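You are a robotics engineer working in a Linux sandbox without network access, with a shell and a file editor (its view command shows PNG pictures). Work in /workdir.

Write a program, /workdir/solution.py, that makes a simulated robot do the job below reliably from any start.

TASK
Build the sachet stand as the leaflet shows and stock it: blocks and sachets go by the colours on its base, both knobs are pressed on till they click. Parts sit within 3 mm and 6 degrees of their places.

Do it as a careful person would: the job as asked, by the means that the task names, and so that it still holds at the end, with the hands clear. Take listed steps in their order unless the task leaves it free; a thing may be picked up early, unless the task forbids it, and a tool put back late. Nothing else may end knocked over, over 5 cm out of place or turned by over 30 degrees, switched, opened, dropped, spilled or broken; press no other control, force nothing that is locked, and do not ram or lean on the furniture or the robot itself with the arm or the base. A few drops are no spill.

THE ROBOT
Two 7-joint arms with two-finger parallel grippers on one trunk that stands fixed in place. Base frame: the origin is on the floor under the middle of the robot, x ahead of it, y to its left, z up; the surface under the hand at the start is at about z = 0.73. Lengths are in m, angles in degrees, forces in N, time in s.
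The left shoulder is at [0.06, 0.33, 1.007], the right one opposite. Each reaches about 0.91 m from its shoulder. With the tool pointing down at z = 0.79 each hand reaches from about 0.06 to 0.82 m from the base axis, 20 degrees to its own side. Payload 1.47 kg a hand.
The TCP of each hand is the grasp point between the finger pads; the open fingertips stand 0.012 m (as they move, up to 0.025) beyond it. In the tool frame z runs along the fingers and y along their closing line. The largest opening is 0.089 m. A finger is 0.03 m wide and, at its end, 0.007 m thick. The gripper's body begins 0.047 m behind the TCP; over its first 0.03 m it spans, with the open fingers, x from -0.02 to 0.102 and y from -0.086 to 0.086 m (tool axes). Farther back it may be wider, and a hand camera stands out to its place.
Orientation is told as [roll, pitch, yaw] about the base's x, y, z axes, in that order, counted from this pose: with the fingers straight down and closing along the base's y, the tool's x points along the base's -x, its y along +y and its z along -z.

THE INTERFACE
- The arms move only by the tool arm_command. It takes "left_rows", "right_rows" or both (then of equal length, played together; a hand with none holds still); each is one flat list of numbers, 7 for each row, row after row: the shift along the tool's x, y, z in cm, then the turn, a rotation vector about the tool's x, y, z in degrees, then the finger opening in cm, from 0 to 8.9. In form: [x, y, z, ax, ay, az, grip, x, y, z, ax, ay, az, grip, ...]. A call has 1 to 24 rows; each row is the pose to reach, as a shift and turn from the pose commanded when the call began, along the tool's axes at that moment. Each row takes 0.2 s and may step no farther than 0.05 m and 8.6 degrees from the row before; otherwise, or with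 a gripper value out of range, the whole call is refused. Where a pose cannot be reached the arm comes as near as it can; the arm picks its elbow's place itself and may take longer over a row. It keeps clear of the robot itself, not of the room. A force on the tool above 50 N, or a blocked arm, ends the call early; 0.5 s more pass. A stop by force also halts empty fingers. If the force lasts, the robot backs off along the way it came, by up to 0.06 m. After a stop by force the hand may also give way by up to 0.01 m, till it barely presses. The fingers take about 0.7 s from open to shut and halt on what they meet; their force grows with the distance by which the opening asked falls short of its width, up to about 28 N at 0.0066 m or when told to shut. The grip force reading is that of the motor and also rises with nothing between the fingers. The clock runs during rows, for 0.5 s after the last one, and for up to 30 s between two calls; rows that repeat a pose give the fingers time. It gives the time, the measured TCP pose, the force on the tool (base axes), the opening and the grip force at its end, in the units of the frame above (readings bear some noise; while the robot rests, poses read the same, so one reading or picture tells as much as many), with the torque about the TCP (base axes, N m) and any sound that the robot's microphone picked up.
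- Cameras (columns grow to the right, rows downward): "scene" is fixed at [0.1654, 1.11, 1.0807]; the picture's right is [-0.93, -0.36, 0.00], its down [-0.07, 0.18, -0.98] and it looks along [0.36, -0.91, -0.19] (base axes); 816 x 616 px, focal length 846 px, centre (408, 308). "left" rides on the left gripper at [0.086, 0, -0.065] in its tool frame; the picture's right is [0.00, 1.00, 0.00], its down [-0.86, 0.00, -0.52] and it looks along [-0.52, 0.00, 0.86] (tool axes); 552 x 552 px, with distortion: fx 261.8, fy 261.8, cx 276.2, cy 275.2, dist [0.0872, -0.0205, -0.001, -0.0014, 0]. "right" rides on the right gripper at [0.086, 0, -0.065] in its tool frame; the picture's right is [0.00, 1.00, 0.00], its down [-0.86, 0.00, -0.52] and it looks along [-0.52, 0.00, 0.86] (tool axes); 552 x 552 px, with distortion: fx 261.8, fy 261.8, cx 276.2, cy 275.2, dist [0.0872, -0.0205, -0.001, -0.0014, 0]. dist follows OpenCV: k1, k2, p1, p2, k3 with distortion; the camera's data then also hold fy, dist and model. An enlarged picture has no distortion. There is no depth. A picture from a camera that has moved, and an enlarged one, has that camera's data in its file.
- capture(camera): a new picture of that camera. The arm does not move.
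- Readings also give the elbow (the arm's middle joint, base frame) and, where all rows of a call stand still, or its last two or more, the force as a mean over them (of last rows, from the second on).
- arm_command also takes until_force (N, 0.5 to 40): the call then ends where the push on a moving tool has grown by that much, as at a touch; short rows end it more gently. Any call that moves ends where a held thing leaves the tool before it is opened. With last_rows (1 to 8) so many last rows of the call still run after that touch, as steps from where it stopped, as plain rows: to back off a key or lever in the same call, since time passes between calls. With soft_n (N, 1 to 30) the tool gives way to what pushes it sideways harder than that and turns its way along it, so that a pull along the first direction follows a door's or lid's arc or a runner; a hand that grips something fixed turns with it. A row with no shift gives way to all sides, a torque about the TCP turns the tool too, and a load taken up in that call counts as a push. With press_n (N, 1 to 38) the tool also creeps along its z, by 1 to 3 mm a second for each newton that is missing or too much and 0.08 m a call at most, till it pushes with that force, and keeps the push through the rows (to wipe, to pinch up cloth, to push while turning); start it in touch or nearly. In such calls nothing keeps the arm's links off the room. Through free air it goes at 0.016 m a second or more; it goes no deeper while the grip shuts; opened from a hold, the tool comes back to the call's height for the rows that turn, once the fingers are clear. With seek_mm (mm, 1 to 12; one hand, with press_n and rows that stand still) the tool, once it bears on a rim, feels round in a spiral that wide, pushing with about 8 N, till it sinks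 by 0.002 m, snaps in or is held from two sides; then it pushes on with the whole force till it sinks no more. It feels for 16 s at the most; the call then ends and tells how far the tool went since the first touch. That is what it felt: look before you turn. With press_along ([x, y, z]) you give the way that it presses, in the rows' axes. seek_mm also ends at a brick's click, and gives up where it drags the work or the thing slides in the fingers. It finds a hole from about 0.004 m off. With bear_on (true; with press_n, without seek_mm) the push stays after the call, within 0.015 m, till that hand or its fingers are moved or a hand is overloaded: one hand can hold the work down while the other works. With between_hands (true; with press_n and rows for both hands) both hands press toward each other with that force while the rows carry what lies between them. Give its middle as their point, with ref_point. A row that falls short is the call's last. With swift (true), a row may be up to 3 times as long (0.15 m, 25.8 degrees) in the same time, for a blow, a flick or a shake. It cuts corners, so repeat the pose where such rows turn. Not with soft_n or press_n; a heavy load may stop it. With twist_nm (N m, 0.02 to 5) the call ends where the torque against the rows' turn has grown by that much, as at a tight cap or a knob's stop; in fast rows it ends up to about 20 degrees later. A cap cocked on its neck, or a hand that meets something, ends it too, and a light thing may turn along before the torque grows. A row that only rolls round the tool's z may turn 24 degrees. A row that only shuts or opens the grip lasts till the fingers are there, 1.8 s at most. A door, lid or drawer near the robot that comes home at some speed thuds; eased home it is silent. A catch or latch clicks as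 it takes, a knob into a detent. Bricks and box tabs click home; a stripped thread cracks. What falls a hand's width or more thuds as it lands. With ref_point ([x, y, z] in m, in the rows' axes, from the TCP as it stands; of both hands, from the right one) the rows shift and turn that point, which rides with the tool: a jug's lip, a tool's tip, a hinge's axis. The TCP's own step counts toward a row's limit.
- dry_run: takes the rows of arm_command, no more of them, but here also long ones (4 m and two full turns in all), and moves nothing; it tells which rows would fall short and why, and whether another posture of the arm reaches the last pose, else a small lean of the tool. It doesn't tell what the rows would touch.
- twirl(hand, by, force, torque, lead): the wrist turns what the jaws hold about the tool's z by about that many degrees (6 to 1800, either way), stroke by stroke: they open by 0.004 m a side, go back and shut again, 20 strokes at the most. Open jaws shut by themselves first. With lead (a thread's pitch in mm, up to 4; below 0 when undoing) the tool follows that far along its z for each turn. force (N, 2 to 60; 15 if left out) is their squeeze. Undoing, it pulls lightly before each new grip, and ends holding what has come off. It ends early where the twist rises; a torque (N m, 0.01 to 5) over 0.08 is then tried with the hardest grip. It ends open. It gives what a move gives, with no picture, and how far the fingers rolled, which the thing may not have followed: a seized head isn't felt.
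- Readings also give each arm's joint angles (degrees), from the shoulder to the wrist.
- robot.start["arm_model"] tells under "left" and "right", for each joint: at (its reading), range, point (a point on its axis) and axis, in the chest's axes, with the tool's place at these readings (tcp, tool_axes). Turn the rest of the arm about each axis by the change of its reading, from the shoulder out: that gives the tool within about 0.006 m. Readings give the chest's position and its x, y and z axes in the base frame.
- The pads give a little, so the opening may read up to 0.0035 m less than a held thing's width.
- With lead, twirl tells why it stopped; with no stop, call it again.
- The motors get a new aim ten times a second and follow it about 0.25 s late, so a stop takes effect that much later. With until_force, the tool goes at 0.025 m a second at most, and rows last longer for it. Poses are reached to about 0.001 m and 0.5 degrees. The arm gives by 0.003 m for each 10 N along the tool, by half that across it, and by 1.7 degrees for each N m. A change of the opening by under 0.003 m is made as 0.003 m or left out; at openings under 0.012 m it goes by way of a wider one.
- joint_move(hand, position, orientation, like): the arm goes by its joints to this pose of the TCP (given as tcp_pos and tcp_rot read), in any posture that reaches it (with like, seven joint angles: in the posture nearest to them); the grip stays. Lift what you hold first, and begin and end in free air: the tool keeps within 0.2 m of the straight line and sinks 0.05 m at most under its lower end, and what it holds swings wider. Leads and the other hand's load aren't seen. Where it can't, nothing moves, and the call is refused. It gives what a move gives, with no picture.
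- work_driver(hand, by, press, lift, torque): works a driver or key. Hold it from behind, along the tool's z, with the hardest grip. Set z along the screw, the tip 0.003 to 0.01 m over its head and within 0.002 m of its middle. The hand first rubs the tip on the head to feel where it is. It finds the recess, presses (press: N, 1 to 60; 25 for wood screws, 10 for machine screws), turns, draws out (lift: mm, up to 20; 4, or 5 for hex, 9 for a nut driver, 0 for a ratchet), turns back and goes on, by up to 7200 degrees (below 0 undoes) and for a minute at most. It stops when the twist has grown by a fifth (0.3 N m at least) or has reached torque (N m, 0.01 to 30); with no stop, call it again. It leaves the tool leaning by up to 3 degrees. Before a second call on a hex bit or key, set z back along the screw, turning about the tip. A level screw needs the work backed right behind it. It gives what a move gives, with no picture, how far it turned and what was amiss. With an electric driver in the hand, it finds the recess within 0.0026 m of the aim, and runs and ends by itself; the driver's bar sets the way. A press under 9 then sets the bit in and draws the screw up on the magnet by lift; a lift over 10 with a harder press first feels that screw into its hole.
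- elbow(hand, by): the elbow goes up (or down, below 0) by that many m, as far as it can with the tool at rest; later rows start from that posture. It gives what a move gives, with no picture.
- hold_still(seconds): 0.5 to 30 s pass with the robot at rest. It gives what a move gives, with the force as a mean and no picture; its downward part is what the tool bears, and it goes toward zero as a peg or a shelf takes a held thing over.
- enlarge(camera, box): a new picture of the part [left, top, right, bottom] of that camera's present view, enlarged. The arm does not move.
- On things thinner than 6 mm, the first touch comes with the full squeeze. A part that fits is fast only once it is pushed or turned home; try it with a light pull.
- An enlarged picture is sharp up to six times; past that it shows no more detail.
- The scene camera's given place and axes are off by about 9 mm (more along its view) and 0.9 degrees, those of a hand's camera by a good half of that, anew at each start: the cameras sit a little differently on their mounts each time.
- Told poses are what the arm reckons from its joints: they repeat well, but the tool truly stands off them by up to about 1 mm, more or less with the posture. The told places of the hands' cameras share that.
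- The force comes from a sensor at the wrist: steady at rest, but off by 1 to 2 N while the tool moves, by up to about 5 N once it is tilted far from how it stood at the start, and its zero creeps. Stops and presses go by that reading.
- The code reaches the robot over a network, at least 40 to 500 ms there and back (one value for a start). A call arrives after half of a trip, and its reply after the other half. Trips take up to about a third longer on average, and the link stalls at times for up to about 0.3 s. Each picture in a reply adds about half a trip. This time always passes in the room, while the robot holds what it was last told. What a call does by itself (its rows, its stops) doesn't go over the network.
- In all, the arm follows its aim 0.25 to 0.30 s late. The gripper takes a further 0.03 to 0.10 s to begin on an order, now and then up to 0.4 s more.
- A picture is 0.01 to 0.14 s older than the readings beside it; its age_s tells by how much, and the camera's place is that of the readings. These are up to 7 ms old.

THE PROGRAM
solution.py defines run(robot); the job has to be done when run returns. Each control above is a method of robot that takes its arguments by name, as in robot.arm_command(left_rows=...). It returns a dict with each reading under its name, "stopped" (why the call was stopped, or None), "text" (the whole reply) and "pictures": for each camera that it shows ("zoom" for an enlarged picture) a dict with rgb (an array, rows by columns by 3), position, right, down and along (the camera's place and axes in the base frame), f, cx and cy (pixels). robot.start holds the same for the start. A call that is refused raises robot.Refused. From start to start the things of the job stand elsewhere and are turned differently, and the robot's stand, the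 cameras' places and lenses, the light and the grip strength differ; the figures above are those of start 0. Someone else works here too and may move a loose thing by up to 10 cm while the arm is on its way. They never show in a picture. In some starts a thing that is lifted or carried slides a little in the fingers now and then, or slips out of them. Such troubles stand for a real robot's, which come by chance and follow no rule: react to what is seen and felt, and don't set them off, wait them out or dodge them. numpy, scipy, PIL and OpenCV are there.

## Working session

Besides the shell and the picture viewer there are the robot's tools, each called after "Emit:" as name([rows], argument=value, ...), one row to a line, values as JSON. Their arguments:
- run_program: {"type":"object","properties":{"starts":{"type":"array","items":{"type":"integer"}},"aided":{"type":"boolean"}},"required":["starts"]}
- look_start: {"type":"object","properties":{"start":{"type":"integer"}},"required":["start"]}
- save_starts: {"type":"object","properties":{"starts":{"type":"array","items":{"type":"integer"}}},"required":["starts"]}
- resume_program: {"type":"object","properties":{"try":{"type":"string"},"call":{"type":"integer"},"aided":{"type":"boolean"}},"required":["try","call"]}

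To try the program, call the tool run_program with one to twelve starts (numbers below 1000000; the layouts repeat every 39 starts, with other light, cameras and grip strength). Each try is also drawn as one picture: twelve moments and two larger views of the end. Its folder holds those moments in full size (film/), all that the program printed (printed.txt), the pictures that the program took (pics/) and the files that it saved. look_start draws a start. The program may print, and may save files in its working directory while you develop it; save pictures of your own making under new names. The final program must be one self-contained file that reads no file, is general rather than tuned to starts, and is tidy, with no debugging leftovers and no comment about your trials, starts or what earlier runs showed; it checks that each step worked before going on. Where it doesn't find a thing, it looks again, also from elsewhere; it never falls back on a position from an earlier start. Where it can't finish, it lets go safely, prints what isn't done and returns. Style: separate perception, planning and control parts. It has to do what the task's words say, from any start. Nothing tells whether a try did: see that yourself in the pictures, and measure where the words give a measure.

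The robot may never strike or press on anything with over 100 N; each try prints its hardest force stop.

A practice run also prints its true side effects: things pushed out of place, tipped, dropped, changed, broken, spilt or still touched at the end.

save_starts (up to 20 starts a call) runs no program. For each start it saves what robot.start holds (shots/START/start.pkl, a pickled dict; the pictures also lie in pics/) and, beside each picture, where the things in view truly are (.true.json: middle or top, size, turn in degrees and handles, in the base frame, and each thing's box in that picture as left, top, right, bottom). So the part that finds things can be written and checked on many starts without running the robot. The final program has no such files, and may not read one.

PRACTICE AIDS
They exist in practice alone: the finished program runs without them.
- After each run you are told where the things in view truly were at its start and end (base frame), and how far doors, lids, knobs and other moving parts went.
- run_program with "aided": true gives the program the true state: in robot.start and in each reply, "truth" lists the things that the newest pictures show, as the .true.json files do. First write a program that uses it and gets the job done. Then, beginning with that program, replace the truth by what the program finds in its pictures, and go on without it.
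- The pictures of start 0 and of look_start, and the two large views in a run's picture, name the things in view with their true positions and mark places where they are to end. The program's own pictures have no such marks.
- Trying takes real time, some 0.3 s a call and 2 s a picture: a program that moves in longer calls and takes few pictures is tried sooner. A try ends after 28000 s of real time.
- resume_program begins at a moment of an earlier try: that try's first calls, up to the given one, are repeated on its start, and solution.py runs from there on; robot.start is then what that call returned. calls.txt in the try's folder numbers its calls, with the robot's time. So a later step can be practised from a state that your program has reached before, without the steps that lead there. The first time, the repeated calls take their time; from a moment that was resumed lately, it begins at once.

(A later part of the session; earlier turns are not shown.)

```bash
cd /workdir; cat src/40_finding.py src/45_scene.py
```

```text
# ----------------------------------------------------------------------------
# Perception, part 2: finding parts on the table, and telling their colours.
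# ----------------------------------------------------------------------------

CELL = 2.0
GRID = np.stack(np.meshgrid(np.arange(260, 1020, CELL), np.arange(-560, 560, CELL), indexing="ij"), axis=-1)


class Thing(Body):
    """A part of the kit, where it is believed to be."""

    def __init__(self, kind, T, parent=None, colour=None):
        super().__init__(kind.shape, T, parent)
        self.kind, self.colour = kind, colour

    def __str__(self):
        return f"{self.colour} {self.kind.name}" if self.colour else self.kind.name


def tint_of(tone, table=0.0):
    return np.stack([tone[..., 0] - tone[..., 1], tone[..., 2] - tone[..., 1], tone[..., 1] - table], axis=-1)


def likeness(tint, name):
    """How much the tints look like the named one, from 0 to 1."""
    leeway = (0.35, 0.3, 1.5) if name in COLOURS else (0.14, 0.14, 0.5)
    return np.exp(-0.5 * (((tint - TINTS[name]) / leeway) ** 2).sum(-1))


def colour_at(views, points, bodies):
    """The kit colour that most of the visible points show, or None."""
    votes = np.zeros(len(COLOURS))
    for view in views:
        shown = points[view.shows(points, bodies)]
        if len(shown):
            tint = tint_of(lookup(view.tone, view.project(shown)[None])[0])[:, :2]
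            keys = np.array([TINTS[c][:2] for c in COLOURS])
            votes += ((unit(tint) @ unit(keys).T > 0.9) & (tint @ unit(keys).T > 0.35)).sum(0)
    return COLOURS[votes.argmax()] if votes.max() >= 5 and votes.max() > 0.7 * votes.sum() else None


class Layer:
    """A picture laid flat on one level above the table, with the directions of its edges."""

    def __init__(self, view, height):
        points = np.dstack([GRID, np.full(GRID.shape[:2], TABLE + height)])
        coarse = points[::4, ::4]
        shown = view.shows(coarse.reshape(-1, 3)).reshape(coarse.shape[:2])
        self.shown = ndimage.binary_erosion(shown).repeat(4, 0).repeat(4, 1)
        tone = lookup(view.tone, view.project(points))
        wood = self.shown & (tone[..., 1] - tone[..., 2] > 0.15) & (tone[..., 0] > tone[..., 1] - 0.05)
        self.tint = tint_of(tone, np.median(tone[wood, 1]) if wood.any() else 4.7)
        on_table = ndimage.uniform_filter(wood.astype(float), 90) > 0.15 * ndimage.uniform_filter(self.shown * 1.0, 90)
        self.shown &= on_table | (height == 0)
        slope = np.gradient(tone, axis=0) + 1j * np.gradient(tone, axis=1)
        doubled = (slope ** 2).mean(2)
        size = np.abs(doubled) + 1e-9
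        self.edges = (doubled / size * np.sqrt(size) / (np.sqrt(size) + 0.04) * self.shown).astype(np.complex64)

    def fit(self, points, tangents, yaws):
        """For each cell, how well the edges fit there at the best of the yaws, and that yaw."""
        size = [fft.next_fast_len(n + 70) for n in self.edges.shape]
        spectrum = fft.fft2(ndimage.gaussian_filter(self.edges, 0.7), size)
        lengthwise = np.abs(tangents[:, 0]) > np.abs(tangents[:, 1])
        weights = 1 / np.sqrt(np.where(lengthwise, lengthwise.sum(), (~lengthwise).sum()))
        weights /= weights.sum()
        best, which = np.full(self.edges.shape, -1.0), np.zeros(self.edges.shape)
        for yaw in yaws:
            turn = np.exp(1j * np.radians(yaw))
            at, way = (points @ [1, 1j, 0]) * turn / CELL, (tangents @ [1, 1j, 0]) * turn
            template = np.zeros(size, np.complex64)
            np.add.at(template, (np.rint(at.real).astype(int), np.rint(at.imag).astype(int)), -weights * way ** 2)
            score = fft.ifft2(spectrum * fft.fft2(template).conj()).real[:best.shape[0], :best.shape[1]]
            which[score > best] = yaw
            best = np.maximum(best, score)
        return best, which


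def sightings(view, kind, rest, tints, count=3):
    """The likeliest poses of a part that lies on the table like rest, as (score, pose, tint)."""
    top = apply(rest, kind.shape.corners)[:, 2].max()
    points, tangents = kind.shape.outline(apply(inv(rest), 1e4 * UP))
    points, tangents = apply(rest, points), tangents @ rest[:3, :3].T
    level = (np.abs(tangents[:, 2]) < 0.2) & (points[:, 2] > top - 1)
    points, tangents = points[level], tangents[level]
    reach = np.linalg.norm(points[:, :2], axis=1).max()
    period = 180 if lean(rest) < 1 else 360
    yaws = [0] if kind is KNOB and lean(rest) < 1 else np.arange(0, period, np.degrees(5 / reach))
    layer = Layer(view, top)
    fit, yaw = layer.fit(points, tangents, yaws)
    found = []
    for tint in tints:
        paint = ndimage.gaussian_filter(likeness(layer.tint, tint), np.ptp(points[:, :2], axis=0).min() / CELL / 4)
        score = fit * (0.15 + paint)
        for _ in range(count):
            cell = np.unravel_index(score.argmax(), score.shape)
            found.append((score[cell], pose((*GRID[cell], TABLE), yaw[cell]) @ rest, tint))
            score[np.linalg.norm(GRID - GRID[cell], axis=-1) < 15] = 0
    return found


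def find_leaflet(views, base):
    """The room that the leaning leaflet behind the base takes up, or None if it does not show."""
    paper = np.zeros(GRID.shape[:2], bool)
    for view in views:
        layer = Layer(view, 0)
        paper |= layer.shown & (likeness(layer.tint, "paper") > 0.45) & (layer.tint[..., 2] > -0.12 - layer.tint[..., 1])
    paper &= GRID[..., 0] > base.T[0, 3] + 60
    labels, count = ndimage.label(ndimage.binary_opening(paper, np.ones((3, 3))))
    sizes = ndimage.sum(paper, labels, range(1, count + 1))
    patch = np.isin(labels, 1 + np.flatnonzero(sizes > 600)) & (np.abs(GRID[..., 1] - base.T[1, 3]) < 380)
    columns = np.flatnonzero(patch.any(0))
    if len(columns) < 30:
        return None
    x, y = GRID[patch.argmax(0)[columns], columns].T
    slopes = np.radians(np.arange(-25, 25.1, 1))
    ahead = x * np.cos(slopes)[:, None] + y * np.sin(slopes)[:, None]
    foot = np.percentile(ahead, 8, axis=1)
    best = (np.abs(ahead - foot[:, None]) < 4).sum(1).argmax()
    T = pose((0, 0, TABLE), np.degrees(slopes[best])) @ shift(foot[best])
    side = apply(inv(T), np.c_[x, y, x])[:, 1]
    wedge = [(a, b, z) for a, z in ((0, 0), (0, 6), (165, 260), (260, 260), (260, 0)) for b in (side.min() - 15, side.max() + 15)]
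    return Body(Shape([wedge]), T)
# ----------------------------------------------------------------------------
# Perception, part 3: the scene as it is believed to be, and bringing it up to date.
# ----------------------------------------------------------------------------

ON_TABLE = (3, 3, 0.2, 0.05, 0.05, 3)
IN_RACK = (1.0, 0.6, 0.1, 2.0, 0.2, 0.7)
IN_FINGERS = (2.0, 0.5, 2.0, 0.5, 2.5, 0.5)
SLIDES = ((0, 0), (-3, 0), (4, 0), (9, 0), (16, 0), (4, 9), (4, -9))
STAND_ERROR = (1.5, 1.5, 0.6, 0.08, 0.08, 0.6)
ARM_ERROR = (0.6, 0.6, 0.6, 0.08, 0.08, 0.08)
MOUNT_ERROR = (5, 5, 5, 0.7, 0.7, 0.7)
CONTENTS = {PLATE_RACK: PLATE_SLOTS, SACHET_RACK: [(SACHET, T) for T in SACHET_SLOTS]}
SEEN = 0.45


def fit(views, bodies, spreads, searches=(), widths=(0.8, 0.4, 0.2)):
    """Fit the frames in spreads; each (frame, spans) of searches is first sought widely."""
    prepare(bodies, spreads)
    for frame, spans in searches:
        hunt(views, bodies, frame, spans)
        frame.prior = frame.T.copy()
    refine(views, bodies, widths)


def levelled(T):
    return pose((T[0, 3], T[1, 3], TABLE), heading(T))


def seen(body, least=SEEN):
    return body.seen >= 20 and body.support >= least


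class Scene:
    def __init__(self):
        self.things, self.scenery = [], []

    @property
    def bodies(self):
        return self.things + self.scenery

    def all(self, kind, colour=None):
        return [t for t in self.things if t.kind is kind and colour in (None, t.colour)]

    @property
    def base(self):
        return self.all(BASE)[0]

    def without(self, *things):
        return [b for b in self.bodies if b not in things]

    def identify(self, views, kind, colour=None):
        """Find one more part of that kind standing on the table and add it to the scene; None if there is none."""
        room, tried, best = Room(self.bodies), [], (0.0, None)
        found = [s for view in views for s in sightings(view, kind, np.eye(4), [colour or kind.tint], 4)]
        for score, T, _ in sorted(found, key=lambda s: -s[0]):
            if len(tried) == 6 or score < 0.12:
                break
            if any(gap(T, other)[0] < 8 for other in tried) or room.buries(apply(T, kind.shape.middle)):
                continue
            tried.append(T)
            for turn in (0, 180) if kind is PLATE_RACK else (0,):
                thing = Thing(kind, T @ pose(yaw=turn), colour=colour)
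                group = [thing] + [Thing(k, slot, thing) for k, slot in CONTENTS.get(kind, ())]
                fit(views, self.bodies + group, {thing: ON_TABLE}, [(thing, (9, 9, 0, 0, 0, 4))], widths=(1.0, 0.5))
                support = sum(t.matched for t in group) / max(sum(t.seen for t in group), 40)
                if support >= SEEN:
                    best = max(best, (support * (0.5 + score), group), key=lambda b: b[0])
        if best[1] is None:
            return None
        self.things += best[1]
        return best[1][0]

    def calibrate(self, views):
        """Find how the cameras sit on their mounts, from pictures of the base out of several directions."""
        base, mounts = self.base, list(dict.fromkeys(v.mount for v in views))
        wide = [v for v in views if v.focal[0] < 300]
        for view in wide:
            view.play.T = np.eye(4)
        anchor = base.T.copy()
        for view in wide:
            base.T = anchor.copy()
            fit([view], [base], {base: ON_TABLE}, [(base, (22, 22, 10, 0, 0, 3))] * 2, widths=(1.0,))
            view.play.T = inv(view.T) @ anchor @ inv(base.T) @ view.T
        base.T = anchor
        for widths in ((1.0, 0.6), (0.5, 0.3, 0.2)):
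            prepare([base], {base: (20, 20, 0.4, 0.05, 0.05, 5)})
            for mount in mounts:
                mount.prior, mount.spread = np.eye(4), np.array(MOUNT_ERROR, float)
            for view in views:
                view.play.prior, view.play.spread = np.eye(4), np.array(ARM_ERROR) / 2
            refine(wide if widths[0] == 1.0 else views, [base], widths)
        for mount in mounts:
            mount.loosen(FIXED)
        base.T = levelled(base.T)
        return seen(base)

    def locate(self, views, thing, reach=6.0):
        """Bring the pose of a part that waits on the table or in its rack up to date.  Tells whether it is there."""
        root = thing.chain[-1]
        spreads = {root: ON_TABLE, **({} if thing is root else {thing: IN_RACK})}
        before = {frame: frame.T.copy() for frame in spreads}
        fit(views, self.bodies, spreads, [(root, (reach, reach, 0, 0, 0, 4))])
        if not seen(thing):
            for frame, T in before.items():
                frame.T = T
        return seen(thing)

    def read_colour(self, views, thing):
        """The colour of a sachet, from the upper part of its faces."""
        face = [(x, y, z) for x in range(-27, 28, 3) for y in (-4.5, 4.5) for z in range(46, 78, 3)]
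        prepare(self.bodies, {})
        return colour_at(views, apply(thing.world, face), self.bodies)

    def read_dots(self, views):
        """The colours of the dots in the base's pockets."""
        prepare(self.bodies, {})
        dots = [np.vstack([circle(x, 0, r, POCKET_FLOOR, 8) for r in (3, 7)]) for x in POCKETS]
        return [colour_at(views, apply(self.base.world, dot), self.without(self.base)) for dot in dots]

    def fit_stand(self, views, supports, mover, spread, starts, spans):
        """Fit the base and the supports on it, and then whatever rides on the frame mover as well."""
        base, bodies = self.base, self.bodies
        base.T = levelled(base.T)
        spreads = {base: STAND_ERROR, **{s: s.kind.slack for s in supports}}
        prepare(bodies, {**spreads, mover: spread})
        for thing in self.things:
            thing.sought = thing in spreads
        hunt([v for v in views if not v.play.spread.any()], bodies, base, (2.5, 2.5, 1, 0, 0, 0.8), 2)
        for play in {v.play for v in views if v.play.spread.any()}:
            hunt(views, bodies, play, (3, 3, 2, 0, 0, 0), 2)
        refine(views, bodies, (0.6, 0.3))
        for thing in self.things:
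            thing.sought |= mover in thing.chain
        hunt_from(views, bodies, mover, starts, spans)
        refine(views, bodies, (0.4, 0.2))

    def measure(self, views, load, supports):
        """Fit the held part, which may have slid in the fingers, and what it is to sit on.  Tells whether it shows."""
        hold = load.parent
        down = -hold.world[2, :3] * [1, 0, 1]
        starts = [hold.T @ shift(*(slid * down)) @ pose(pitch=turn) for slid, turn in SLIDES]
        wobble = (0, 0, 0, 2.5 * (load.kind is SACHET), 0, 0)
        self.fit_stand(views, supports, hold, np.add(IN_FINGERS, wobble), starts, np.add((5, 0, 5, 0, 5, 0), wobble))
        return seen(load)

    def inspect(self, views, thing):
        """Fit a part that has been let go on the stand.  Tells whether it shows."""
        starts = [thing.T, raised(thing.T, thing.kind.entry)]
        self.fit_stand(views, (), thing, (1, 1, 2, 2, 1, 1), starts, (2, 2, 4, 4, 2, 0))
        return seen(thing)
```

```bash
cd /workdir; cat src/50_kinematics.py src/55_planning.py src/58_leaflet.py
```

```text
# ----------------------------------------------------------------------------
# Planning, part 1: what an arm can reach.
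# ----------------------------------------------------------------------------

TOOL_DOWN = np.diag([-1.0, 1.0, -1.0, 1.0])
STRAIGHT_ELBOW = 22.0


def tool_pose(xyz, yaw=0.0, pitch=0.0, roll=0.0):
    return pose(xyz, yaw, pitch, roll) @ TOOL_DOWN


class Arm:
    """The kinematic model of one arm."""

    def __init__(self, model, chest):
        self.zero = np.array(model["at"], float)
        self.low, self.high = np.array(model["range"], float).T
        self.points = apply(chest, 1000 * np.array(model["point"]))
        self.axes = unit(np.array(model["axis"]) @ chest[:3, :3].T)
        self.tool = shift(*apply(chest, 1000 * np.array(model["tcp"])))
        self.tool[:3, :3] = Rotation.from_matrix(chest[:3, :3] @ np.array(model["tool_axes"]).T).as_matrix()
        self.shoulder, self.wrist = self.points[0], apply(inv(self.tool), self.points[5])
        self.length = np.linalg.norm(np.diff(self.points[[0, 3, 5]], axis=0), axis=1).sum()

    def forward(self, joints):
        """The tool's pose and its Jacobian (mm and degrees for each degree)."""
        turns = Rotation.from_rotvec(self.axes * (joints - self.zero)[:, None], degrees=True).as_matrix()
        R, t = np.eye(3), np.zeros(3)
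        points, axes = np.zeros((7, 3)), np.zeros((7, 3))
        for k, (turn, point, axis) in enumerate(zip(turns, self.points, self.axes)):
            points[k], axes[k] = R @ point + t, R @ axis
            R = R @ turn
            t = points[k] - R @ point
        T = shift(*(R @ self.tool[:3, 3] + t))
        T[:3, :3] = R @ self.tool[:3, :3]
        return T, np.vstack([np.radians(np.cross(axes, T[:3, 3] - points)).T, axes.T])

    def step_to(self, joints, goal, rounds=12):
        """The joints for goal that lie nearest to the given ones, or None."""
        joints = np.array(joints, float)
        for _ in range(rounds):
            T, J = self.forward(joints)
            turn = np.degrees(cv2.Rodrigues(goal[:3, :3] @ T[:3, :3].T)[0].ravel())
            miss = np.r_[goal[:3, 3] - T[:3, 3], turn]
            if np.abs(miss).max() < 0.2:
                return joints
            step = J.T @ np.linalg.solve(J @ J.T + 1e-3 * np.eye(6), miss)
            joints += step * min(1.0, 25 / np.abs(step).max())
        return None

    def slack(self, joints):
        """Degrees left to the nearest end of a joint; a straight elbow counts as one."""
        return min((joints - self.low).min(), (self.high - joints).min(), joints[3] - STRAIGHT_ELBOW)

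    def spare_reach(self, goals):
        """Millimetres by which the wrist could go farther from the shoulder, for one tool pose or many."""
        shoulder = np.einsum("...ji,...j->...i", goals[..., :3, :3], self.shoulder - goals[..., :3, 3])
        aside = np.hypot(shoulder[..., 0], shoulder[..., 1]) - np.hypot(*self.wrist[:2])
        return self.length - np.hypot(aside, shoulder[..., 2] - self.wrist[2])

    def forearm(self, goal):
        """Points along the wrist and the forearm with the tool at goal."""
        shoulder = apply(inv(goal), self.shoulder)
        wrist = apply(goal, np.r_[np.hypot(*self.wrist[:2]) * unit(shoulder[:2]), self.wrist[2]])
        return wrist + np.arange(0, 200, 40)[:, None] * unit(self.shoulder - wrist)

    def pulled_in(self, goal, spare):
        """The goal, moved level toward the shoulder until the arm has that much reach to spare."""
        inward = unit((self.shoulder - goal[:3, 3]) * [1, 1, 0])
        for _ in range(4):
            goal = shift(*(inward * max(0.0, spare - self.spare_reach(goal)))) @ goal
        return goal

    def posture(self, goal, swing=0.0):
        """Joints for goal with the elbow up, or swung aside by about that angle; None if out of reach."""
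        if self.spare_reach(goal) < 3:
            return None
        way = goal[:3, 3] - 200 * goal[:3, 2] - self.shoulder
        azimuth = np.degrees(np.arctan2(way[1], way[0])) * self.axes[0, 2]
        joints = np.array([azimuth - swing, 15.0, 1.3 * swing, 95.0, 0.0, 75.0, 0.0])
        T, J = self.forward(joints)
        joints[6] = np.sign(J[3:, 6] @ T[:3, 2]) * untwist(inv(T) @ goal)[5]
        T = self.forward(joints)[0]
        for s in (0.34, 0.67, 1.0):
            joints = self.step_to(joints, blend(T, goal, s))
            if joints is None:
                return None
        joints[6] = wrap(joints[6])
        return joints

    def easy_posture(self, goal, slack=10.0):
        """Joints for goal that keep at least that far from their ends, or None."""
        for swing in (0, -25, 25, -50, 50):
            joints = self.posture(goal, swing)
            if joints is not None and self.slack(joints) >= slack:
                return joints
        return None

    def follow(self, joints, path):
        """The joints at the end of a path of poses and the least slack on the way."""
        T, least = self.forward(joints)[0], self.slack(joints)
        for goal in path:
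            length, angle = gap(T, goal)
            count = int(max(length / 60, angle / 25)) + 1
            for k in range(count):
                joints = self.step_to(joints, blend(T, goal, (k + 1) / count))
                if joints is None:
                    return None, -np.inf
                least = min(least, self.slack(joints))
                if least < 0:
                    return None, least
            T = goal
        return joints, least
# ----------------------------------------------------------------------------
# Planning, part 2: free room, routes and grasps.
# ----------------------------------------------------------------------------

ARM_RADIUS = 60.0
HOVER = 25.0


class Room:
    """The table and the bodies on it as they stand now, for measuring clearances."""

    def __init__(self, bodies):
        self.bodies = list(bodies)
        self.backs = [inv(b.world) for b in self.bodies]
        self.bounds = np.array([(b.corners.min(0), b.corners.max(0)) for b in self.bodies]).reshape(-1, 2, 3)

    def clearance(self, shape, T, limit):
        """How far the shape at T keeps from the bodies, up to limit."""
        corners = apply(T, shape.corners)
        near = ((self.bounds[:, 0] < corners.max(0) + limit) & (self.bounds[:, 1] > corners.min(0) - limit)).all(1)
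        for k in np.flatnonzero(near):
            other, relative = self.bodies[k].shape, self.backs[k] @ T
            limit = other.nearest(apply(relative, shape.wire), limit)
            limit = shape.nearest(apply(inv(relative), other.wire), limit) if limit > 0 else limit
            if limit <= 0:
                break
        return limit

    def buries(self, point):
        """Whether the point lies within one of the bodies."""
        return any(b.shape.distance(apply(back, [point]))[0] < 0 for b, back in zip(self.bodies, self.backs))

    def spares(self, arm, T):
        """Whether the wrist and the forearm keep off everything with the tool at T."""
        points = arm.forearm(T)
        return points[:, 2].min() > TABLE + ARM_RADIUS and all(
            body.shape.nearest(apply(back, points), ARM_RADIUS) >= ARM_RADIUS
            for body, back, (_, high) in zip(self.bodies, self.backs, self.bounds)
            if high[2] + ARM_RADIUS > points[:, 2].min())

    def free(self, pieces, poses, margin, floor=1.0):
        """Whether the pieces (shape, pose in the tool) keep off the bodies and the table at all tool poses."""
        return all(apply(T @ offset, shape.corners)[:, 2].min() >= TABLE + floor
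                   and self.clearance(shape, T @ offset, margin) >= margin
                   for shape, offset in pieces for T in poses)


def line(A, B, step=12.0):
    length, angle = gap(A, B)
    count = int(max(length / step, angle / 8)) + 1
    return [blend(A, B, k / count) for k in range(1, count + 1)]


def sweep(A, B, turn):
    """Poses from A to B that turn about the vertical by turn, so that an upright load stays upright."""
    unturned = pose(yaw=-turn) @ B
    count = int(max(np.linalg.norm(B[:3, 3] - A[:3, 3]) / 30, (abs(turn) + gap(A, unturned)[1]) / 8)) + 1
    poses = []
    for s in np.arange(1, count + 1) / count:
        T = pose(yaw=s * turn) @ blend(A, unturned, s)
        T[:3, 3] = (1 - s) * A[:3, 3] + s * B[:3, 3]
        poses.append(T)
    return poses


def route(arm, room, pieces, start, joints, goal):
    """A path of tool poses that rises, crosses over everything and comes down to goal; or None."""
    R = goal[:3, :3] @ start[:3, :3].T
    turn = np.degrees(np.arctan2(R[1, 0] - R[0, 1], R[0, 0] + R[1, 1]))
    tight = [max(0.2, min(room.clearance(s, T @ offset, 8.0) for s, offset in pieces) - 1.0) for T in (start, goal)]
    lowest = min(start[2, 3], goal[2, 3])
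    for way in (turn, turn - np.copysign(360, turn)):
        for level in np.arange(lowest, 1140, 25.0):
            A, B = (arm.pulled_in(raised(T, level - T[2, 3]), 25) if level > T[2, 3] + 1 else T for T in (start, goal))
            across = [arm.pulled_in(T, 25) for T in sweep(A, B, way)[:-1]] + [B]
            if not (room.free(pieces, across[len(across) // 2::-1] + across[len(across) // 2:], 22, 45)
                    and room.free(pieces, line(start, A), tight[0]) and room.free(pieces, line(B, goal), tight[1])
                    and all(room.spares(arm, T) for T in across)):
                continue
            path = ([A] if A is not start else []) + across + ([goal] if B is not goal else [])
            if arm.follow(joints, path[::2] + path[-1:])[1] > 4:
                return path
            break
    return None


class Grasp:
    """A way to hold a part: the tool's pose in the part's frame, and what speaks against it."""

    def __init__(self, kind, T, width, bite, cost):
        self.kind, self.T, self.width, self.bite, self.cost = kind, T, width, bite, cost

    def possible(self):
        """Whether the part fits under the gripper's body and between its links."""
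        return Room([Body(self.kind.shape, np.eye(4))]).clearance(gripper_shape(self.width + 8, False), self.T, 6) >= 5.9

    def backed_off(self, by):
        return self.T @ shift(z=-by)


@functools.lru_cache(maxsize=None)
def grasps(kind):
    shape, found = kind.shape, []
    for axis, asides, bites in kind.grips:
        axis = np.array(axis)
        side = np.cross(UP, axis)
        width = round(float(np.ptp(shape.corners @ axis)), 1)
        cells = np.mgrid[-shape.radius:shape.radius:1.0, 0.5:shape.high[2]:1.0].reshape(2, -1).T @ [side, UP]
        section = cells[shape.distance(cells + (0 if kind is SACHET else width / 2 - 1) * axis) < 0]
        centre = section.mean(0)
        for angle, aside in itertools.product(np.radians([*range(-60, 65, 5), *range(75, 300, 15)]),
                                              {sign * a for a in asides for sign in (1, -1)}):
            z = np.sin(angle) * side - np.cos(angle) * UP
            x = np.cross(axis, z)
            strip = section[np.abs((section - centre) @ x - aside) < 15] - centre
            for bite in bites if len(strip) else ():
                tip = (strip @ z).min() + bite
                held = strip[(strip @ z < tip) & (strip @ z > tip - 40)]
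                cost = 250 / len(held) + abs(held.mean(0) @ side) / 25 + (min(abs(np.degrees(angle)), 60) / 22) ** 2
                for sign in (1, -1):
                    T = shift(*(centre + aside * x + (tip - fingertip(width)) * z))
                    T[:3, :3] = np.c_[sign * x, sign * axis, z]
                    found.append(Grasp(kind, T, width, bite, cost))
    return found


def strain(spare):
    """The cost of working with so little reach to spare."""
    return np.where(spare < 5, np.inf, (np.clip(70 - spare, 0, None) / 30) ** 2 + 25 / np.maximum(spare, 5))


def approach(room, grasp, T, openings):
    """The best of the openings for coming to the part at T or leaving it, and the cost of the squeeze."""
    best = None, np.inf
    poses = [T @ grasp.backed_off(by) for by in np.linspace(0, grasp.bite + 12, 4)]
    if apply(poses[0], gripper_shape(grasp.width).corners)[:, 2].min() < TABLE + 1.2:
        return best
    for opening, cost in openings:
        opening = min(opening, FULLY_OPEN)
        least = 6.0
        for P in poses:
            least = room.clearance(gripper_shape(opening), P, least) if least >= 0.4 else least
        cost += ((6 - least) / 4) ** 2 if least >= 0.4 else np.inf
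        best = min(best, (opening, cost), key=lambda b: b[1])
        if least >= 6:
            break
    return best


def pick_openings(grasp):
    return [(grasp.width + 18, 0.0), (grasp.width + 11, 0.4), (grasp.width + 7, 1.5)]


def release_openings(grasp):
    return [(grasp.width + 12, 0.0), (grasp.width + 7, 0.2)]


def upright(T, pivot):
    """The pose without its lean, turned about the point that high on the part."""
    return pose(apply(T, pivot * UP), heading(T)) @ shift(z=-pivot)


class Transfer:
    """How one hand takes a part to its seat."""

    def __init__(self, hand, grasp, source, lift, seat, cost):
        self.hand, self.grasp, self.source, self.lift, self.seat, self.cost = hand, grasp, source, lift, seat, cost
        self.opening = self.release = None
        self.drop = 0.0


def plan_transfer(hands, room, kind, sources, lift, seats):
    """The cheapest Transfer from one of the sources (pose, cost) to one of the seats, or None."""
    options = grasps(kind)
    tools, costs = np.array([g.T for g in options]), np.array([g.cost for g in options])
    table = []
    for hand, (source, extra), seat in itertools.product(hands, sources, seats):
        take, put = (np.minimum(hand.arm.spare_reach(T @ tools), hand.arm.spare_reach(raised(T, up) @ tools))
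                     for T, up in ((source, lift), (seat, kind.entry + 8)))
        downward = np.maximum((source @ tools)[:, 2, 2], (seat @ tools)[:, 2, 2]) < -0.45
        total = np.where(downward, extra + costs + strain(take) + strain(put), np.inf)
        table += [(total[k], k, hand, source, seat) for k in np.flatnonzero(np.isfinite(total))]
    table.sort(key=lambda row: row[0])
    best, picks, puts = None, {}, {}
    for cost, k, hand, source, seat in table:
        if best and cost >= best.cost:
            break
        grasp = options[k]
        if not grasp.possible:
            continue
        if (k, id(source)) not in picks:
            picks[k, id(source)] = approach(room, grasp, source, pick_openings(grasp))
        opening, squeeze = picks[k, id(source)]
        if opening is None:
            continue
        if (k, id(seat)) not in puts:
            puts[k, id(seat)] = letting_go(room, grasp, seat)
        release, drop, pinch = puts[k, id(seat)]
        plan = Transfer(hand, grasp, source, lift, seat, cost + squeeze + pinch)
        if release is None or (best and plan.cost >= best.cost):
            continue
        plan.opening, plan.release, plan.drop = opening, release, drop
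        plan.cost += wrist_cost(room, plan)
        if np.isfinite(plan.cost) and (not best or plan.cost < best.cost):
            best = plan
    return best


def letting_go(room, grasp, seat):
    """The opening for letting go at the seat, how far above it that has to be, and the cost."""
    for drop in (0, 3, 7) if grasp.kind is RAIL else (0,):
        opening, cost = approach(room, grasp, raised(seat, drop), release_openings(grasp))
        if opening is not None:
            return opening, drop, cost + drop / 8
    return None, 0, np.inf


def wrist_cost(room, plan):
    """The cost of coming near the joints' ends, infinite where the arm cannot do it."""
    arm, cost = plan.hand.arm, 0.0
    for T, up in ((plan.source, plan.lift), (plan.seat, plan.grasp.kind.entry + 8)):
        joints = arm.easy_posture(T @ plan.grasp.T) if room.spares(arm, T @ plan.grasp.T) else None
        if joints is None or arm.follow(joints, [raised(T, up) @ plan.grasp.T])[1] < 6:
            return np.inf
        cost += max(0.0, abs(joints[6]) - 110) / 40
    return cost
# ----------------------------------------------------------------------------
# Planning, part 3: the leaflet's steps, and where to look from.
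# ----------------------------------------------------------------------------

class Step:
    """One part to be fitted: its place on the base, and the earlier steps whose parts receive it."""

    def __init__(self, kind, T, colour=None, rests_on=(), span=30.0):
        self.kind, self.T, self.colour, self.rests_on, self.span = kind, T, colour, list(rests_on), span
        self.thing = None

    def __str__(self):
        return f"{self.colour} {self.kind.name}" if self.colour else self.kind.name

    @property
    def supports(self):
        return [step.thing for step in self.rests_on]

    @property
    def contacts(self):
        """The two points, in the seat's frame, where the part's foot first meets the stand."""
        return np.array([(-self.span, 0, self.kind.entry), (self.span, 0, self.kind.entry)], float)

    def seat(self, base):
        """Where the part has to go, given how the parts that receive it stand."""
        if not self.rests_on:
            return base.world @ self.T
        ends = (self.rests_on[0], self.rests_on[-1])
        a, b = (apply(inv(self.T) @ end.thing.T @ inv(end.T) @ self.T, point) for end, point in zip(ends, self.contacts))
        yaw = np.degrees(np.arctan2(b[1] - a[1], b[0] - a[0]))
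        return base.world @ self.T @ pose((*(a + b)[:2] / 2, 0), yaw)

    def nearest_turn(self, seat, T):
        """The turn about its upright axis that takes the part at T nearest to the seat's heading."""
        yaw = heading(inv(seat) @ T)
        return pose(yaw=yaw if self.kind is KNOB else 180 * round(yaw / 180))


def leaflet_steps(dots):
    blocks = [Step(BLOCK, pose((x, 0, POCKET_FLOOR), 90), colour) for x, colour in zip(POCKETS, dots)]
    sachets = [Step(SACHET, block.T @ shift(0, y, 4), block.colour, [block]) for block in blocks for y in (13.5, -13.5)]
    boards = [Step(BOARD, pose((x, 0, 6), 90)) for x in (-105, 105)]
    rails = [Step(RAIL, shift(0, y, 16), None, boards, 105) for y in (42, -42)]
    bar = Step(BAR, shift(0, 0, 141), None, boards, 105)
    knobs = [Step(KNOB, board.T @ shift(z=147), None, [board], 7) for board in boards]
    return [*blocks, *sachets, *boards, *rails, bar, *knobs, Step(SIGN, shift(0, 0, 146), None, [bar], 45)]


def aimed(target, distance, yaw, pitch):
    """The tool pose of that yaw and pitch whose camera looks at the target from that far."""
    T = tool_pose((0, 0, 0), yaw, pitch)
    return shift(*(np.asarray(target) - apply(T @ CAMERA, distance * UP))) @ T


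def outward(arm):
    return np.sign(arm.shoulder[1])


def overhead(arm, x, y):
    """A pose for looking straight down on that place of the table."""
    bearing = np.degrees(np.arctan2(y - arm.shoulder[1], x - arm.shoulder[0]))
    return arm.pulled_in(aimed((x, y, TABLE), 440, 180 + bearing / 2, 25), 30)


def calibration_poses(arm, base):
    target = base.middle
    bearing = np.degrees(np.arctan2(*(target - arm.shoulder)[1::-1]))
    return [arm.pulled_in(aimed(target, 390, bearing + outward(arm) * turn, pitch), 30)
            for turn, pitch in ((95, 8), (180, 25), (265, 8))]


def watch_pose(arm, base):
    """Where the idle hand waits: beside the stand, out of the way, with its camera on it."""
    for azimuth in range(50, 95, 5):
        T = aimed(base.middle + 72 * UP, 480, -outward(arm) * azimuth, -29)
        if (T @ CAMERA)[0, 3] > 300:
            break
    return arm.pulled_in(T, 30)
```

```bash
cd /workdir; cat src/70_control.py src/90_task.py; cat dev/dbg.py
```

```text
# ----------------------------------------------------------------------------
# Control: one hand with its camera and its force sensor.
# ----------------------------------------------------------------------------

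class Trouble(Exception):
    """A step did not go as planned."""


class Hand:
    def __init__(self, robot, side, readings):
        self.robot, self.side, self.readings = robot, side, readings
        chest = shift(*(1000 * np.array(readings["chest position"])))
        chest[:3, :3] = np.array(readings["chest axes"]).T
        self.arm = Arm(readings["arm_model"][side], chest)
        self.mount, self.tool = Frame(), Frame()
        self.hold, self.load = Frame(parent=self.tool), None
        self.lens = View(readings["pictures"][side], self.mount)
        self.opening = min(self.width, FULLY_OPEN)
        self.sync(self.lens)

    def read(self, name):
        return np.array(self.readings[f"{self.side}_{name}"], float)

    @property
    def told(self):
        roll, pitch, yaw = self.read("tcp_rot")
        return tool_pose(1000 * self.read("tcp_pos"), yaw, pitch, roll)

    @property
    def T(self):
        return self.tool.T

    @property
    def joints(self):
        return self.read("joint angles")

    @property
    def width(self):
        return 1000 * float(self.read("grip_width"))

    def body(self, camera=True):
        return Body(gripper_shape(round(self.width), True, camera), self.T)

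    @property
    def pieces(self):
        """The shapes that move with the tool, and their poses in it."""
        pieces = [(gripper_shape(round(max(self.width, self.opening))), np.eye(4))]
        return pieces + ([(self.load.shape, self.hold.T @ self.load.T)] if self.load else [])

    def sync(self, view):
        """Take the tool's pose from the place of its camera."""
        self.tool.T = view.told @ inv(CAMERA)
        self.offset = self.T[:3, 3] - self.told[:3, 3]

    def note(self, reply):
        self.readings.update(reply)
        self.tool.T = shift(*self.offset) @ self.told

    def picture(self, points=None):
        """The whole picture, or the enlarged part of it around the points; None if these are out of view."""
        if points is None:
            return self.robot.capture(camera=self.side)["pictures"][self.side]
        self.lens.told = self.T @ CAMERA
        pixels = self.lens.project(points)
        low, high = (pixels.min(0) - 6).clip(0, self.lens.size), (pixels.max(0) + 6).clip(0, self.lens.size)
        if (high - low).min() < 10:
            return None
        half = max((high - low).max() / 2, self.lens.size[0] / 12)
        middle = ((low + high) / 2).clip(half, self.lens.size - half)
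        region = [int(round(v)) for v in (*(middle - half), *(middle + half))]
        return self.robot.enlarge(camera=self.side, box=region)["pictures"]["zoom"]

    def play(self, poses, **options):
        """One call that goes through the poses.  Returns why it ended early, or None."""
        rows = []
        for T in poses:
            v = untwist(inv(self.T) @ T)
            rows += [*(v[:3] / 10), *v[3:], self.opening / 10]
        reply = self.robot.arm_command(**{f"{self.side}_rows": [float(v) for v in rows]}, **options)
        self.note(reply)
        return reply["stopped"] or next((key for key in reply if "out of reach" in key), None)

    def move(self, *path, step=35.0, rest=0, **options):
        """Go along straight lines through the poses.  Returns why it ended early, or None."""
        poses, T = [], self.T
        for goal in path:
            length, angle = gap(T, goal)
            count = int(max(length / step, angle / 7.5) - 1e-6) + 1
            poses += [blend(T, goal, (k + 1) / count) for k in range(count)]
            T = goal
        poses += [T] * rest
        while poses:
            count = 1
            while count < min(24, len(poses)) and gap(self.T, poses[count])[1] < 170:
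                count += 1
            length, angle = gap(self.T, poses[0])
            if length > 48 or angle > 8.4:
                poses.insert(0, blend(self.T, poses[0], 1 / np.ceil(max(length / 35, angle / 7.5))))
                continue
            early = self.play(poses[:count], **options)
            if early:
                return early
            poses = poses[count:]
        return None

    def go(self, *path, **options):
        early = self.move(*path, **options)
        if early:
            raise Trouble(f"the {self.side} arm did not get there ({early})")

    def swing(self, goal, joints):
        """Go by the joints to goal, in the given posture.  Tells whether the robot did it."""
        roll, pitch, yaw = Rotation.from_matrix((goal @ TOOL_DOWN)[:3, :3]).as_euler("xyz", degrees=True)
        try:
            self.note(self.robot.joint_move(
                hand=self.side, position=[float(v) / 1000 for v in goal[:3, 3] - self.offset],
                orientation=[float(roll), float(pitch), float(yaw)], like=[float(v) for v in joints]))
        except self.robot.Refused:
            return False
        return gap(self.T, goal)[0] < 10

    def grip(self, opening):
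        self.opening = float(np.clip(opening, 0, FULLY_OPEN))
        self.play([self.T] * 2)

    def take(self, thing, T):
        """Note that the thing now rides in the fingers, at T in the tool's frame."""
        self.load, self.hold.T = thing, np.eye(4)
        thing.parent, thing.T = self.hold, T

    def pose_for(self, T):
        """The tool pose that brings the held thing to T."""
        return T @ inv(self.hold.T @ self.load.T)
# ----------------------------------------------------------------------------
# The job.
# ----------------------------------------------------------------------------

HIGH = 1050.0
KIT = [(PLATE_RACK, None, 1), (SACHET_RACK, None, 1), *((BLOCK, c, 1) for c in COLOURS), (BAR, None, 1), (KNOB, None, 2)]


class Builder:
    def __init__(self, robot):
        readings = dict(robot.start)
        self.hands = [Hand(robot, side, readings) for side in ("left", "right")]
        self.scene, self.steps = Scene(), []

    def other(self, hand):
        return self.hands[hand is self.hands[0]]

    def look(self, hand, points=None, play=None):
        """A list with the hand's view, enlarged around the points if any are given."""
        picture = hand.picture(points)
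        if picture is None:
            return []
        view = View(picture, hand.mount, play)
        hand.sync(view)
        view.screens = [hand.body(camera=False), self.other(hand).body()]
        return [view]

    def look_twice(self, hand, *regions):
        """Views of each region from this hand and from the other, whose place is less sure."""
        play = Frame(spread=ARM_ERROR)
        return [v for points in regions for v in self.look(hand, points) + self.look(self.other(hand), points, play)]

    def travel(self, hand, goal, rest=1):
        """Take the hand to goal over everything; an empty hand also gets an easy posture."""
        room = Room(self.scene.without(hand.load) + [self.other(hand).body()])
        path = route(hand.arm, room, hand.pieces, hand.T, hand.joints, goal)
        if not hand.load:
            easy = hand.arm.easy_posture(goal, 5)
            end = hand.arm.follow(hand.joints, path[::2] + path[-1:])[0] if path else None
            if easy is not None and (end is None or np.abs(end - easy).max() > 60):
                self.unwind(hand, goal)
                path = route(hand.arm, room, hand.pieces, hand.T, hand.joints, goal)
        if path is None:
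            raise Trouble(f"the {hand.side} arm has no free way")
        hand.go(*path, rest=rest)

    def unwind(self, hand, goal):
        """Rise, and swing into an easy posture over goal."""
        start, end = (hand.arm.pulled_in(raised(T, max(0.0, HIGH - T[2, 3])), 30) for T in (hand.T, goal))
        if hand.T[2, 3] < HIGH - 10:
            hand.move(start)
        joints = hand.arm.easy_posture(end, 5)
        if joints is not None:
            hand.swing(end, joints)

    def stand_by(self, hand):
        goal = watch_pose(hand.arm, self.scene.base)
        if gap(hand.T, goal)[0] > 25:
            self.travel(hand, goal)

    def survey(self):
        scene, views = self.scene, []
        for hand in self.hands:
            self.unwind(hand, overhead(hand.arm, 620, 200 * outward(hand.arm)))
        for hand in self.hands:
            views += self.look(hand)
        if not any(scene.identify([view], BASE) for view in views):
            raise Trouble("the base is not to be found")
        above, around = list(views), []
        self.stand_by(self.hands[1])
        for hand in self.hands:
            for k, T in enumerate(calibration_poses(hand.arm, scene.base)):
                self.travel(hand, T)
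                around += self.look(hand) + self.look(hand, apply(scene.base.T, 1.1 * BASE.shape.corners))
                above += around[-2:-1] if k == 1 else []
            self.stand_by(hand)
            around += self.look(hand) + self.look(hand, apply(scene.base.T, 1.1 * BASE.shape.corners))
        if not scene.calibrate(views + around):
            raise Trouble("the cameras do not agree on the base")
        for kind, colour, count in KIT:
            for _ in range(count):
                scene.identify(above, kind, colour)
        leaflet = find_leaflet(above, scene.base)
        scene.scenery += [leaflet] if leaflet else []
        for sachet in scene.all(SACHET):
            sachet.colour = scene.read_colour(views + around, sachet)
        self.steps = leaflet_steps(scene.read_dots(around))

    def plan(self, step):
        """The part to take for the step, and how."""
        base, best = self.scene.base, (None, None)
        seats = [step.seat(base) @ pose(yaw=turn) for turn in step.kind.turns]
        for thing in self.scene.all(step.kind, step.colour):
            if thing.parent is base:
                continue
            plan = plan_transfer(self.hands, Room(self.scene.without(thing)), thing.kind, sources(thing), lift_for(thing), seats)
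            if plan and (best[1] is None or plan.cost < best[1].cost - 0.5):
                best = thing, plan
        if best[0] is None:
            raise Trouble(f"no hand can fetch the {step}")
        return best

    def pick(self, thing, plan):
        hand, grasp = plan.hand, plan.grasp
        self.stand_by(self.other(hand))
        hand.opening = plan.opening
        bias = inv(sources(thing)[0][0]) @ plan.source
        self.travel(hand, hand.arm.pulled_in(plan.source @ grasp.backed_off(grasp.bite + 55), 8))
        for back in (grasp.bite + 14, 0):
            around = apply(thing.world, box(*np.c_[thing.shape.low - 12, thing.shape.high + 12].ravel()))
            if not self.scene.locate(self.look(hand, around), thing, 8 if back else 3):
                raise Trouble(f"the {thing} is not where it was")
            source = sources(thing)[0][0] @ bias
            if back:
                hand.go(source @ grasp.backed_off(back), step=20, rest=1)
        hand.go(source @ grasp.backed_off(grasp.bite + 8), source @ grasp.T, step=5, until_force=7)
        hand.grip(0)
        if abs(hand.width - grasp.width) > 3:
            hand.grip(plan.opening)
            raise Trouble(f"the fingers missed the {thing}")
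        hand.take(thing, inv(grasp.T))
        hand.go(raised(hand.T, plan.lift), step=5, until_force=15)

    def measure(self, hand, step, close):
        """Look at the held part and its seat with both cameras.  Returns the seat, turned like the part."""
        thing, seat = hand.load, step.seat(self.scene.base)
        if hand.width < 1.5:
            raise Trouble(f"the {thing} slipped out of the fingers")
        whole = np.vstack([thing.corners, apply(seat, step.contacts)])
        spots = [apply(seat, point + box(-22, 22, -22, 22, -12, 25)) for point in step.contacts]
        spots = [np.vstack(spots)] if step.span < 50 else spots
        self.scene.measure(self.look_twice(hand, whole, *(spots if close else ())), thing, step.supports)
        seat = step.seat(self.scene.base)
        return seat @ step.nearest_turn(seat, thing.world)

    def insert(self, step, plan):
        hand, kind = plan.hand, step.kind
        thing = hand.load
        self.travel(hand, hand.arm.pulled_in(hand.pose_for(raised(plan.seat, kind.entry + HOVER)), 8))
        seat = self.measure(hand, step, False)
        hand.move(*(hand.pose_for(raised(seat, kind.entry + h)) for h in (12, 4)), step=5, rest=1, until_force=6)
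        tight = np.eye(3)[kind.play.argmin()]
        for aside in (0, 0, 0.5, -0.5, 1, -1, 1.5, -1.5):
            seat = self.measure(hand, step, True) @ shift(*(aside * tight))
            heights = np.r_[np.arange(kind.entry + 3, kind.entry - 4, -1.0), np.arange(kind.entry - 4, plan.drop + 3, -3.5)]
            heights = np.r_[heights, np.arange(min(heights[-1] - 1, plan.drop + 3), plan.drop or -4, -1.0)]
            hand.move(*(hand.pose_for(raised(seat, h)) for h in heights), until_force=5)
            left = (inv(seat) @ thing.world)[2, 3]
            if left < plan.drop + 2:
                return
            hand.go(*(hand.pose_for(raised(seat, kind.entry + h)) for h in (7, 4)), step=8, rest=1)
        raise Trouble(f"the {thing} does not go in")

    def release(self, step, plan):
        hand, base = plan.hand, self.scene.base
        thing = hand.load
        if step.kind is KNOB:
            hand.move(raised(hand.T, -15), step=1, until_force=35)
        hand.grip(plan.release)
        thing.attach(base, step.seat(base))
        hand.load, step.thing = None, thing
        hand.go(hand.T @ shift(z=-plan.grasp.bite - 12), step=10, rest=1)
        self.scene.inspect(self.look_twice(hand, thing.corners), thing)

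    def fit_part(self, step):
        thing, plan = self.plan(step)
        self.pick(thing, plan)
        self.insert(step, plan)
        self.release(step, plan)

    def build(self):
        for step in self.steps:
            if step.thing is None:
                self.fit_part(step)
                print(f"fitted: {step}")
        for hand in self.hands:
            self.stand_by(hand)


def sources(thing):
    """The poses in which the fingers may take the thing, with their costs."""
    if thing.parent is None:
        return [(levelled(thing.world), 0.0)]
    T = upright(thing.world, thing.shape.high[2] - 15)
    return [(T, 0.0)] + [(T @ shift(z=26) @ pose(roll=r) @ shift(z=-26), 2.0) for r in (-3, 3) if thing.kind is SACHET]


def lift_for(thing):
    return 36.0 if thing.kind is SACHET else 20.0


def run(robot):
    builder = Builder(robot)
    builder.survey()
    builder.build()
import pickle, time as _time, traceback, io, os
np.set_printoptions(suppress=True, linewidth=200, precision=2)
_KIT = {k.name: k for k in (BASE, PLATE_RACK, SACHET_RACK, BLOCK, SACHET, BOARD, RAIL, BAR, KNOB, SIGN)}
class _Spy:
    def __init__(s, robot): s.r, s.n, s.start, s.Refused, s.t, s.wait = robot, 0, robot.start, robot.Refused, 0, 0
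    def __getattr__(s, name):
        def call(**kw):
            t = _time.time()
            try: r = getattr(s.r, name)(**kw)
            except s.Refused as e: print('REFUSED', name, e); raise
            s.n += 1; s.wait += _time.time() - t; s.t = r.get('time', s.t)
            for k, p in r.get('pictures', {}).items(): p['file'] = '%03d_%s' % (s.n, k)
            odd = {k: v for k, v in r.items() if not k.startswith(('left_', 'right_', 'chest', 'text', 'pictures', 'time', 'stopped', 'truth')) and 'allow' not in k}
            if name in ('arm_command', 'joint_move') and (odd or r.get('stopped') or 'until_force' in kw):
                side = kw.get('hand') or ('left' if 'left_rows' in kw else 'right')
                print('   #%d %.0fs %s' % (s.n, s.t, side[0]), 1000 * np.array(r[side + '_tcp_pos']), 'F', r[side + '_wrist_force'], 'T', r[side + '_wrist_torque'], 'w', r[side + '_grip_width'], (r.get('stopped') or '')[:60], str(odd)[:200] if odd else '')
            return r
        return call
class _P(pickle.Pickler):
    def persistent_id(s, o):
        if isinstance(o, Kind): return ('kind', o.name)
        if isinstance(o, Shape):
            for k in _KIT.values():
                if k.shape is o: return ('shape', k.name)
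            if hasattr(o, 'args'): return ('grip', o.args)
        if isinstance(o, _Spy): return ('robot', 0)
        if isinstance(o, type) and o.__module__ == View.__module__: return ('class', o.__name__)
class _U(pickle.Unpickler):
    robot = None
    def persistent_load(s, i):
        return {'kind': lambda n: _KIT[n], 'shape': lambda n: _KIT[n].shape, 'grip': lambda a: gripper_shape(*a), 'robot': lambda n: s.robot, 'class': lambda n: globals()[n]}[i[0]](i[1])
_gs = gripper_shape
def gripper_shape(*a, **k):
    s = _gs(*a, **k)
    if not k: s.args = a
    return s
_vi = View.__init__
def _view_init(s, picture, *a, **k):
    _vi(s, picture, *a, **k); s.file = picture.get('file')
View.__init__ = _view_init
View.__getstate__ = lambda s: {k: v for k, v in s.__dict__.items() if k not in ('rgb', 'tone', 'layers')}
Hand.__getstate__ = lambda s: {k: v for k, v in s.__dict__.items() if k != 'readings'}
def _dump(name, o):
    with open(name, 'wb') as f: _P(f).dump(o)
def _load(name, robot=None):
    u = _U(open(name, 'rb')); u.robot = robot; return u.load()
def _views(views, folder):
    calls = [int(l.split()[0]) for l in open(folder + '/calls.txt') if l.split()[-1] in ('enlarge', 'capture')]
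    files = dict(zip(calls[::-1], sorted((f for f in os.listdir(folder + '/pics') if f.endswith('png')), key=lambda f: -int(f.split('_')[0]))))
    for v in views:
        v.rgb = np.ascontiguousarray(cv2.imread(f'{folder}/pics/' + files[int(v.file.split('_')[0])])[..., ::-1]); v.tone = cv2.GaussianBlur(np.log(v.rgb.astype(np.float32) + 14), (0, 0), 0.8)
SPY = None
def _p(T): return '(%.1f %.1f %.1f | %.1f %.1f %.1f)' % tuple(untwist(T))
def _trace_scene(name):
    f = getattr(Scene, name)
    def g(s, views, *a, **k):
        if SPY is None: return f(s, views, *a, **k)
        tag = 'fit_%03d_%s' % (SPY.n, name); os.makedirs('fits', exist_ok=True)
        _dump(f'fits/{tag}.pkl', (s, views, a, k)); t = _time.time()
        r = f(s, views, *a, **k)
        print('  ', tag, '%.1fs' % (_time.time() - t), ' '.join('%s:%d/%.2f' % (str(b).replace(' ', '_'), b.seen, b.support) for b in s.things if b.sought and b.seen), r if name != 'identify' else (a, r and _p(r.T))[1])
        if name in ('locate', 'inspect'): print('      at', _p(a[0].world), 'in parent', _p(a[0].T) if a[0].parent else '')
        if name == 'calibrate': print('      mounts', [_p(m.T) for m in dict.fromkeys(v.mount for v in views)], 'base', _p(s.base.T), 'play', np.abs([untwist(v.play.T) for v in views]).max(0))
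        return r
    setattr(Scene, name, g)
for _n in ('identify', 'calibrate', 'locate', 'measure', 'inspect'): _trace_scene(_n)
_measure = Builder.measure
def _m(s, hand, step, *a, **k):
    seat = _measure(s, hand, step, *a, **k)
    print('      miss', _p(inv(seat) @ hand.load.world), 'hold', _p(hand.hold.T), 'base', _p(s.scene.base.T)); return seat
Builder.measure = _m
_plan = Builder.plan
def _pl(s, step):
    _dump('state_%03d.pkl' % SPY.n, s); t = _time.time()
    thing, p = _plan(s, step); G = p.grasp.T
    print('== #%d %.0fs' % (SPY.n, SPY.t), step, p.hand.side, 'tilt %d bite %.0f at %d open %.0f/%.0f drop %d cost %.1f (%.1fs)' % (round(180 - lean(G)), p.grasp.bite, G[0, 3], p.opening, p.release, p.drop, p.cost, _time.time() - t)); return thing, p
Builder.plan = _pl
_run = run
def run(robot):
    global SPY
    SPY = _Spy(robot); t = _time.time()
    try:
        if RESUME:
            b = _load(RESUME, SPY); SPY.n = int(RESUME[-7:-4]); readings = dict(robot.start)
            for h in b.hands: h.readings = readings
            if 'left_tcp_pos' not in readings: b.hands[0].note(robot.hold_still(seconds=0.5)); SPY.n += 1
            b.build()
        else: _run(SPY)
    except Exception: traceback.print_exc(file=__import__('sys').stdout)
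    print('END calls', SPY.n, 'sim', SPY.t, 'real %.0f waiting %.0f' % (_time.time() - t, SPY.wait))
RESUME = None
```

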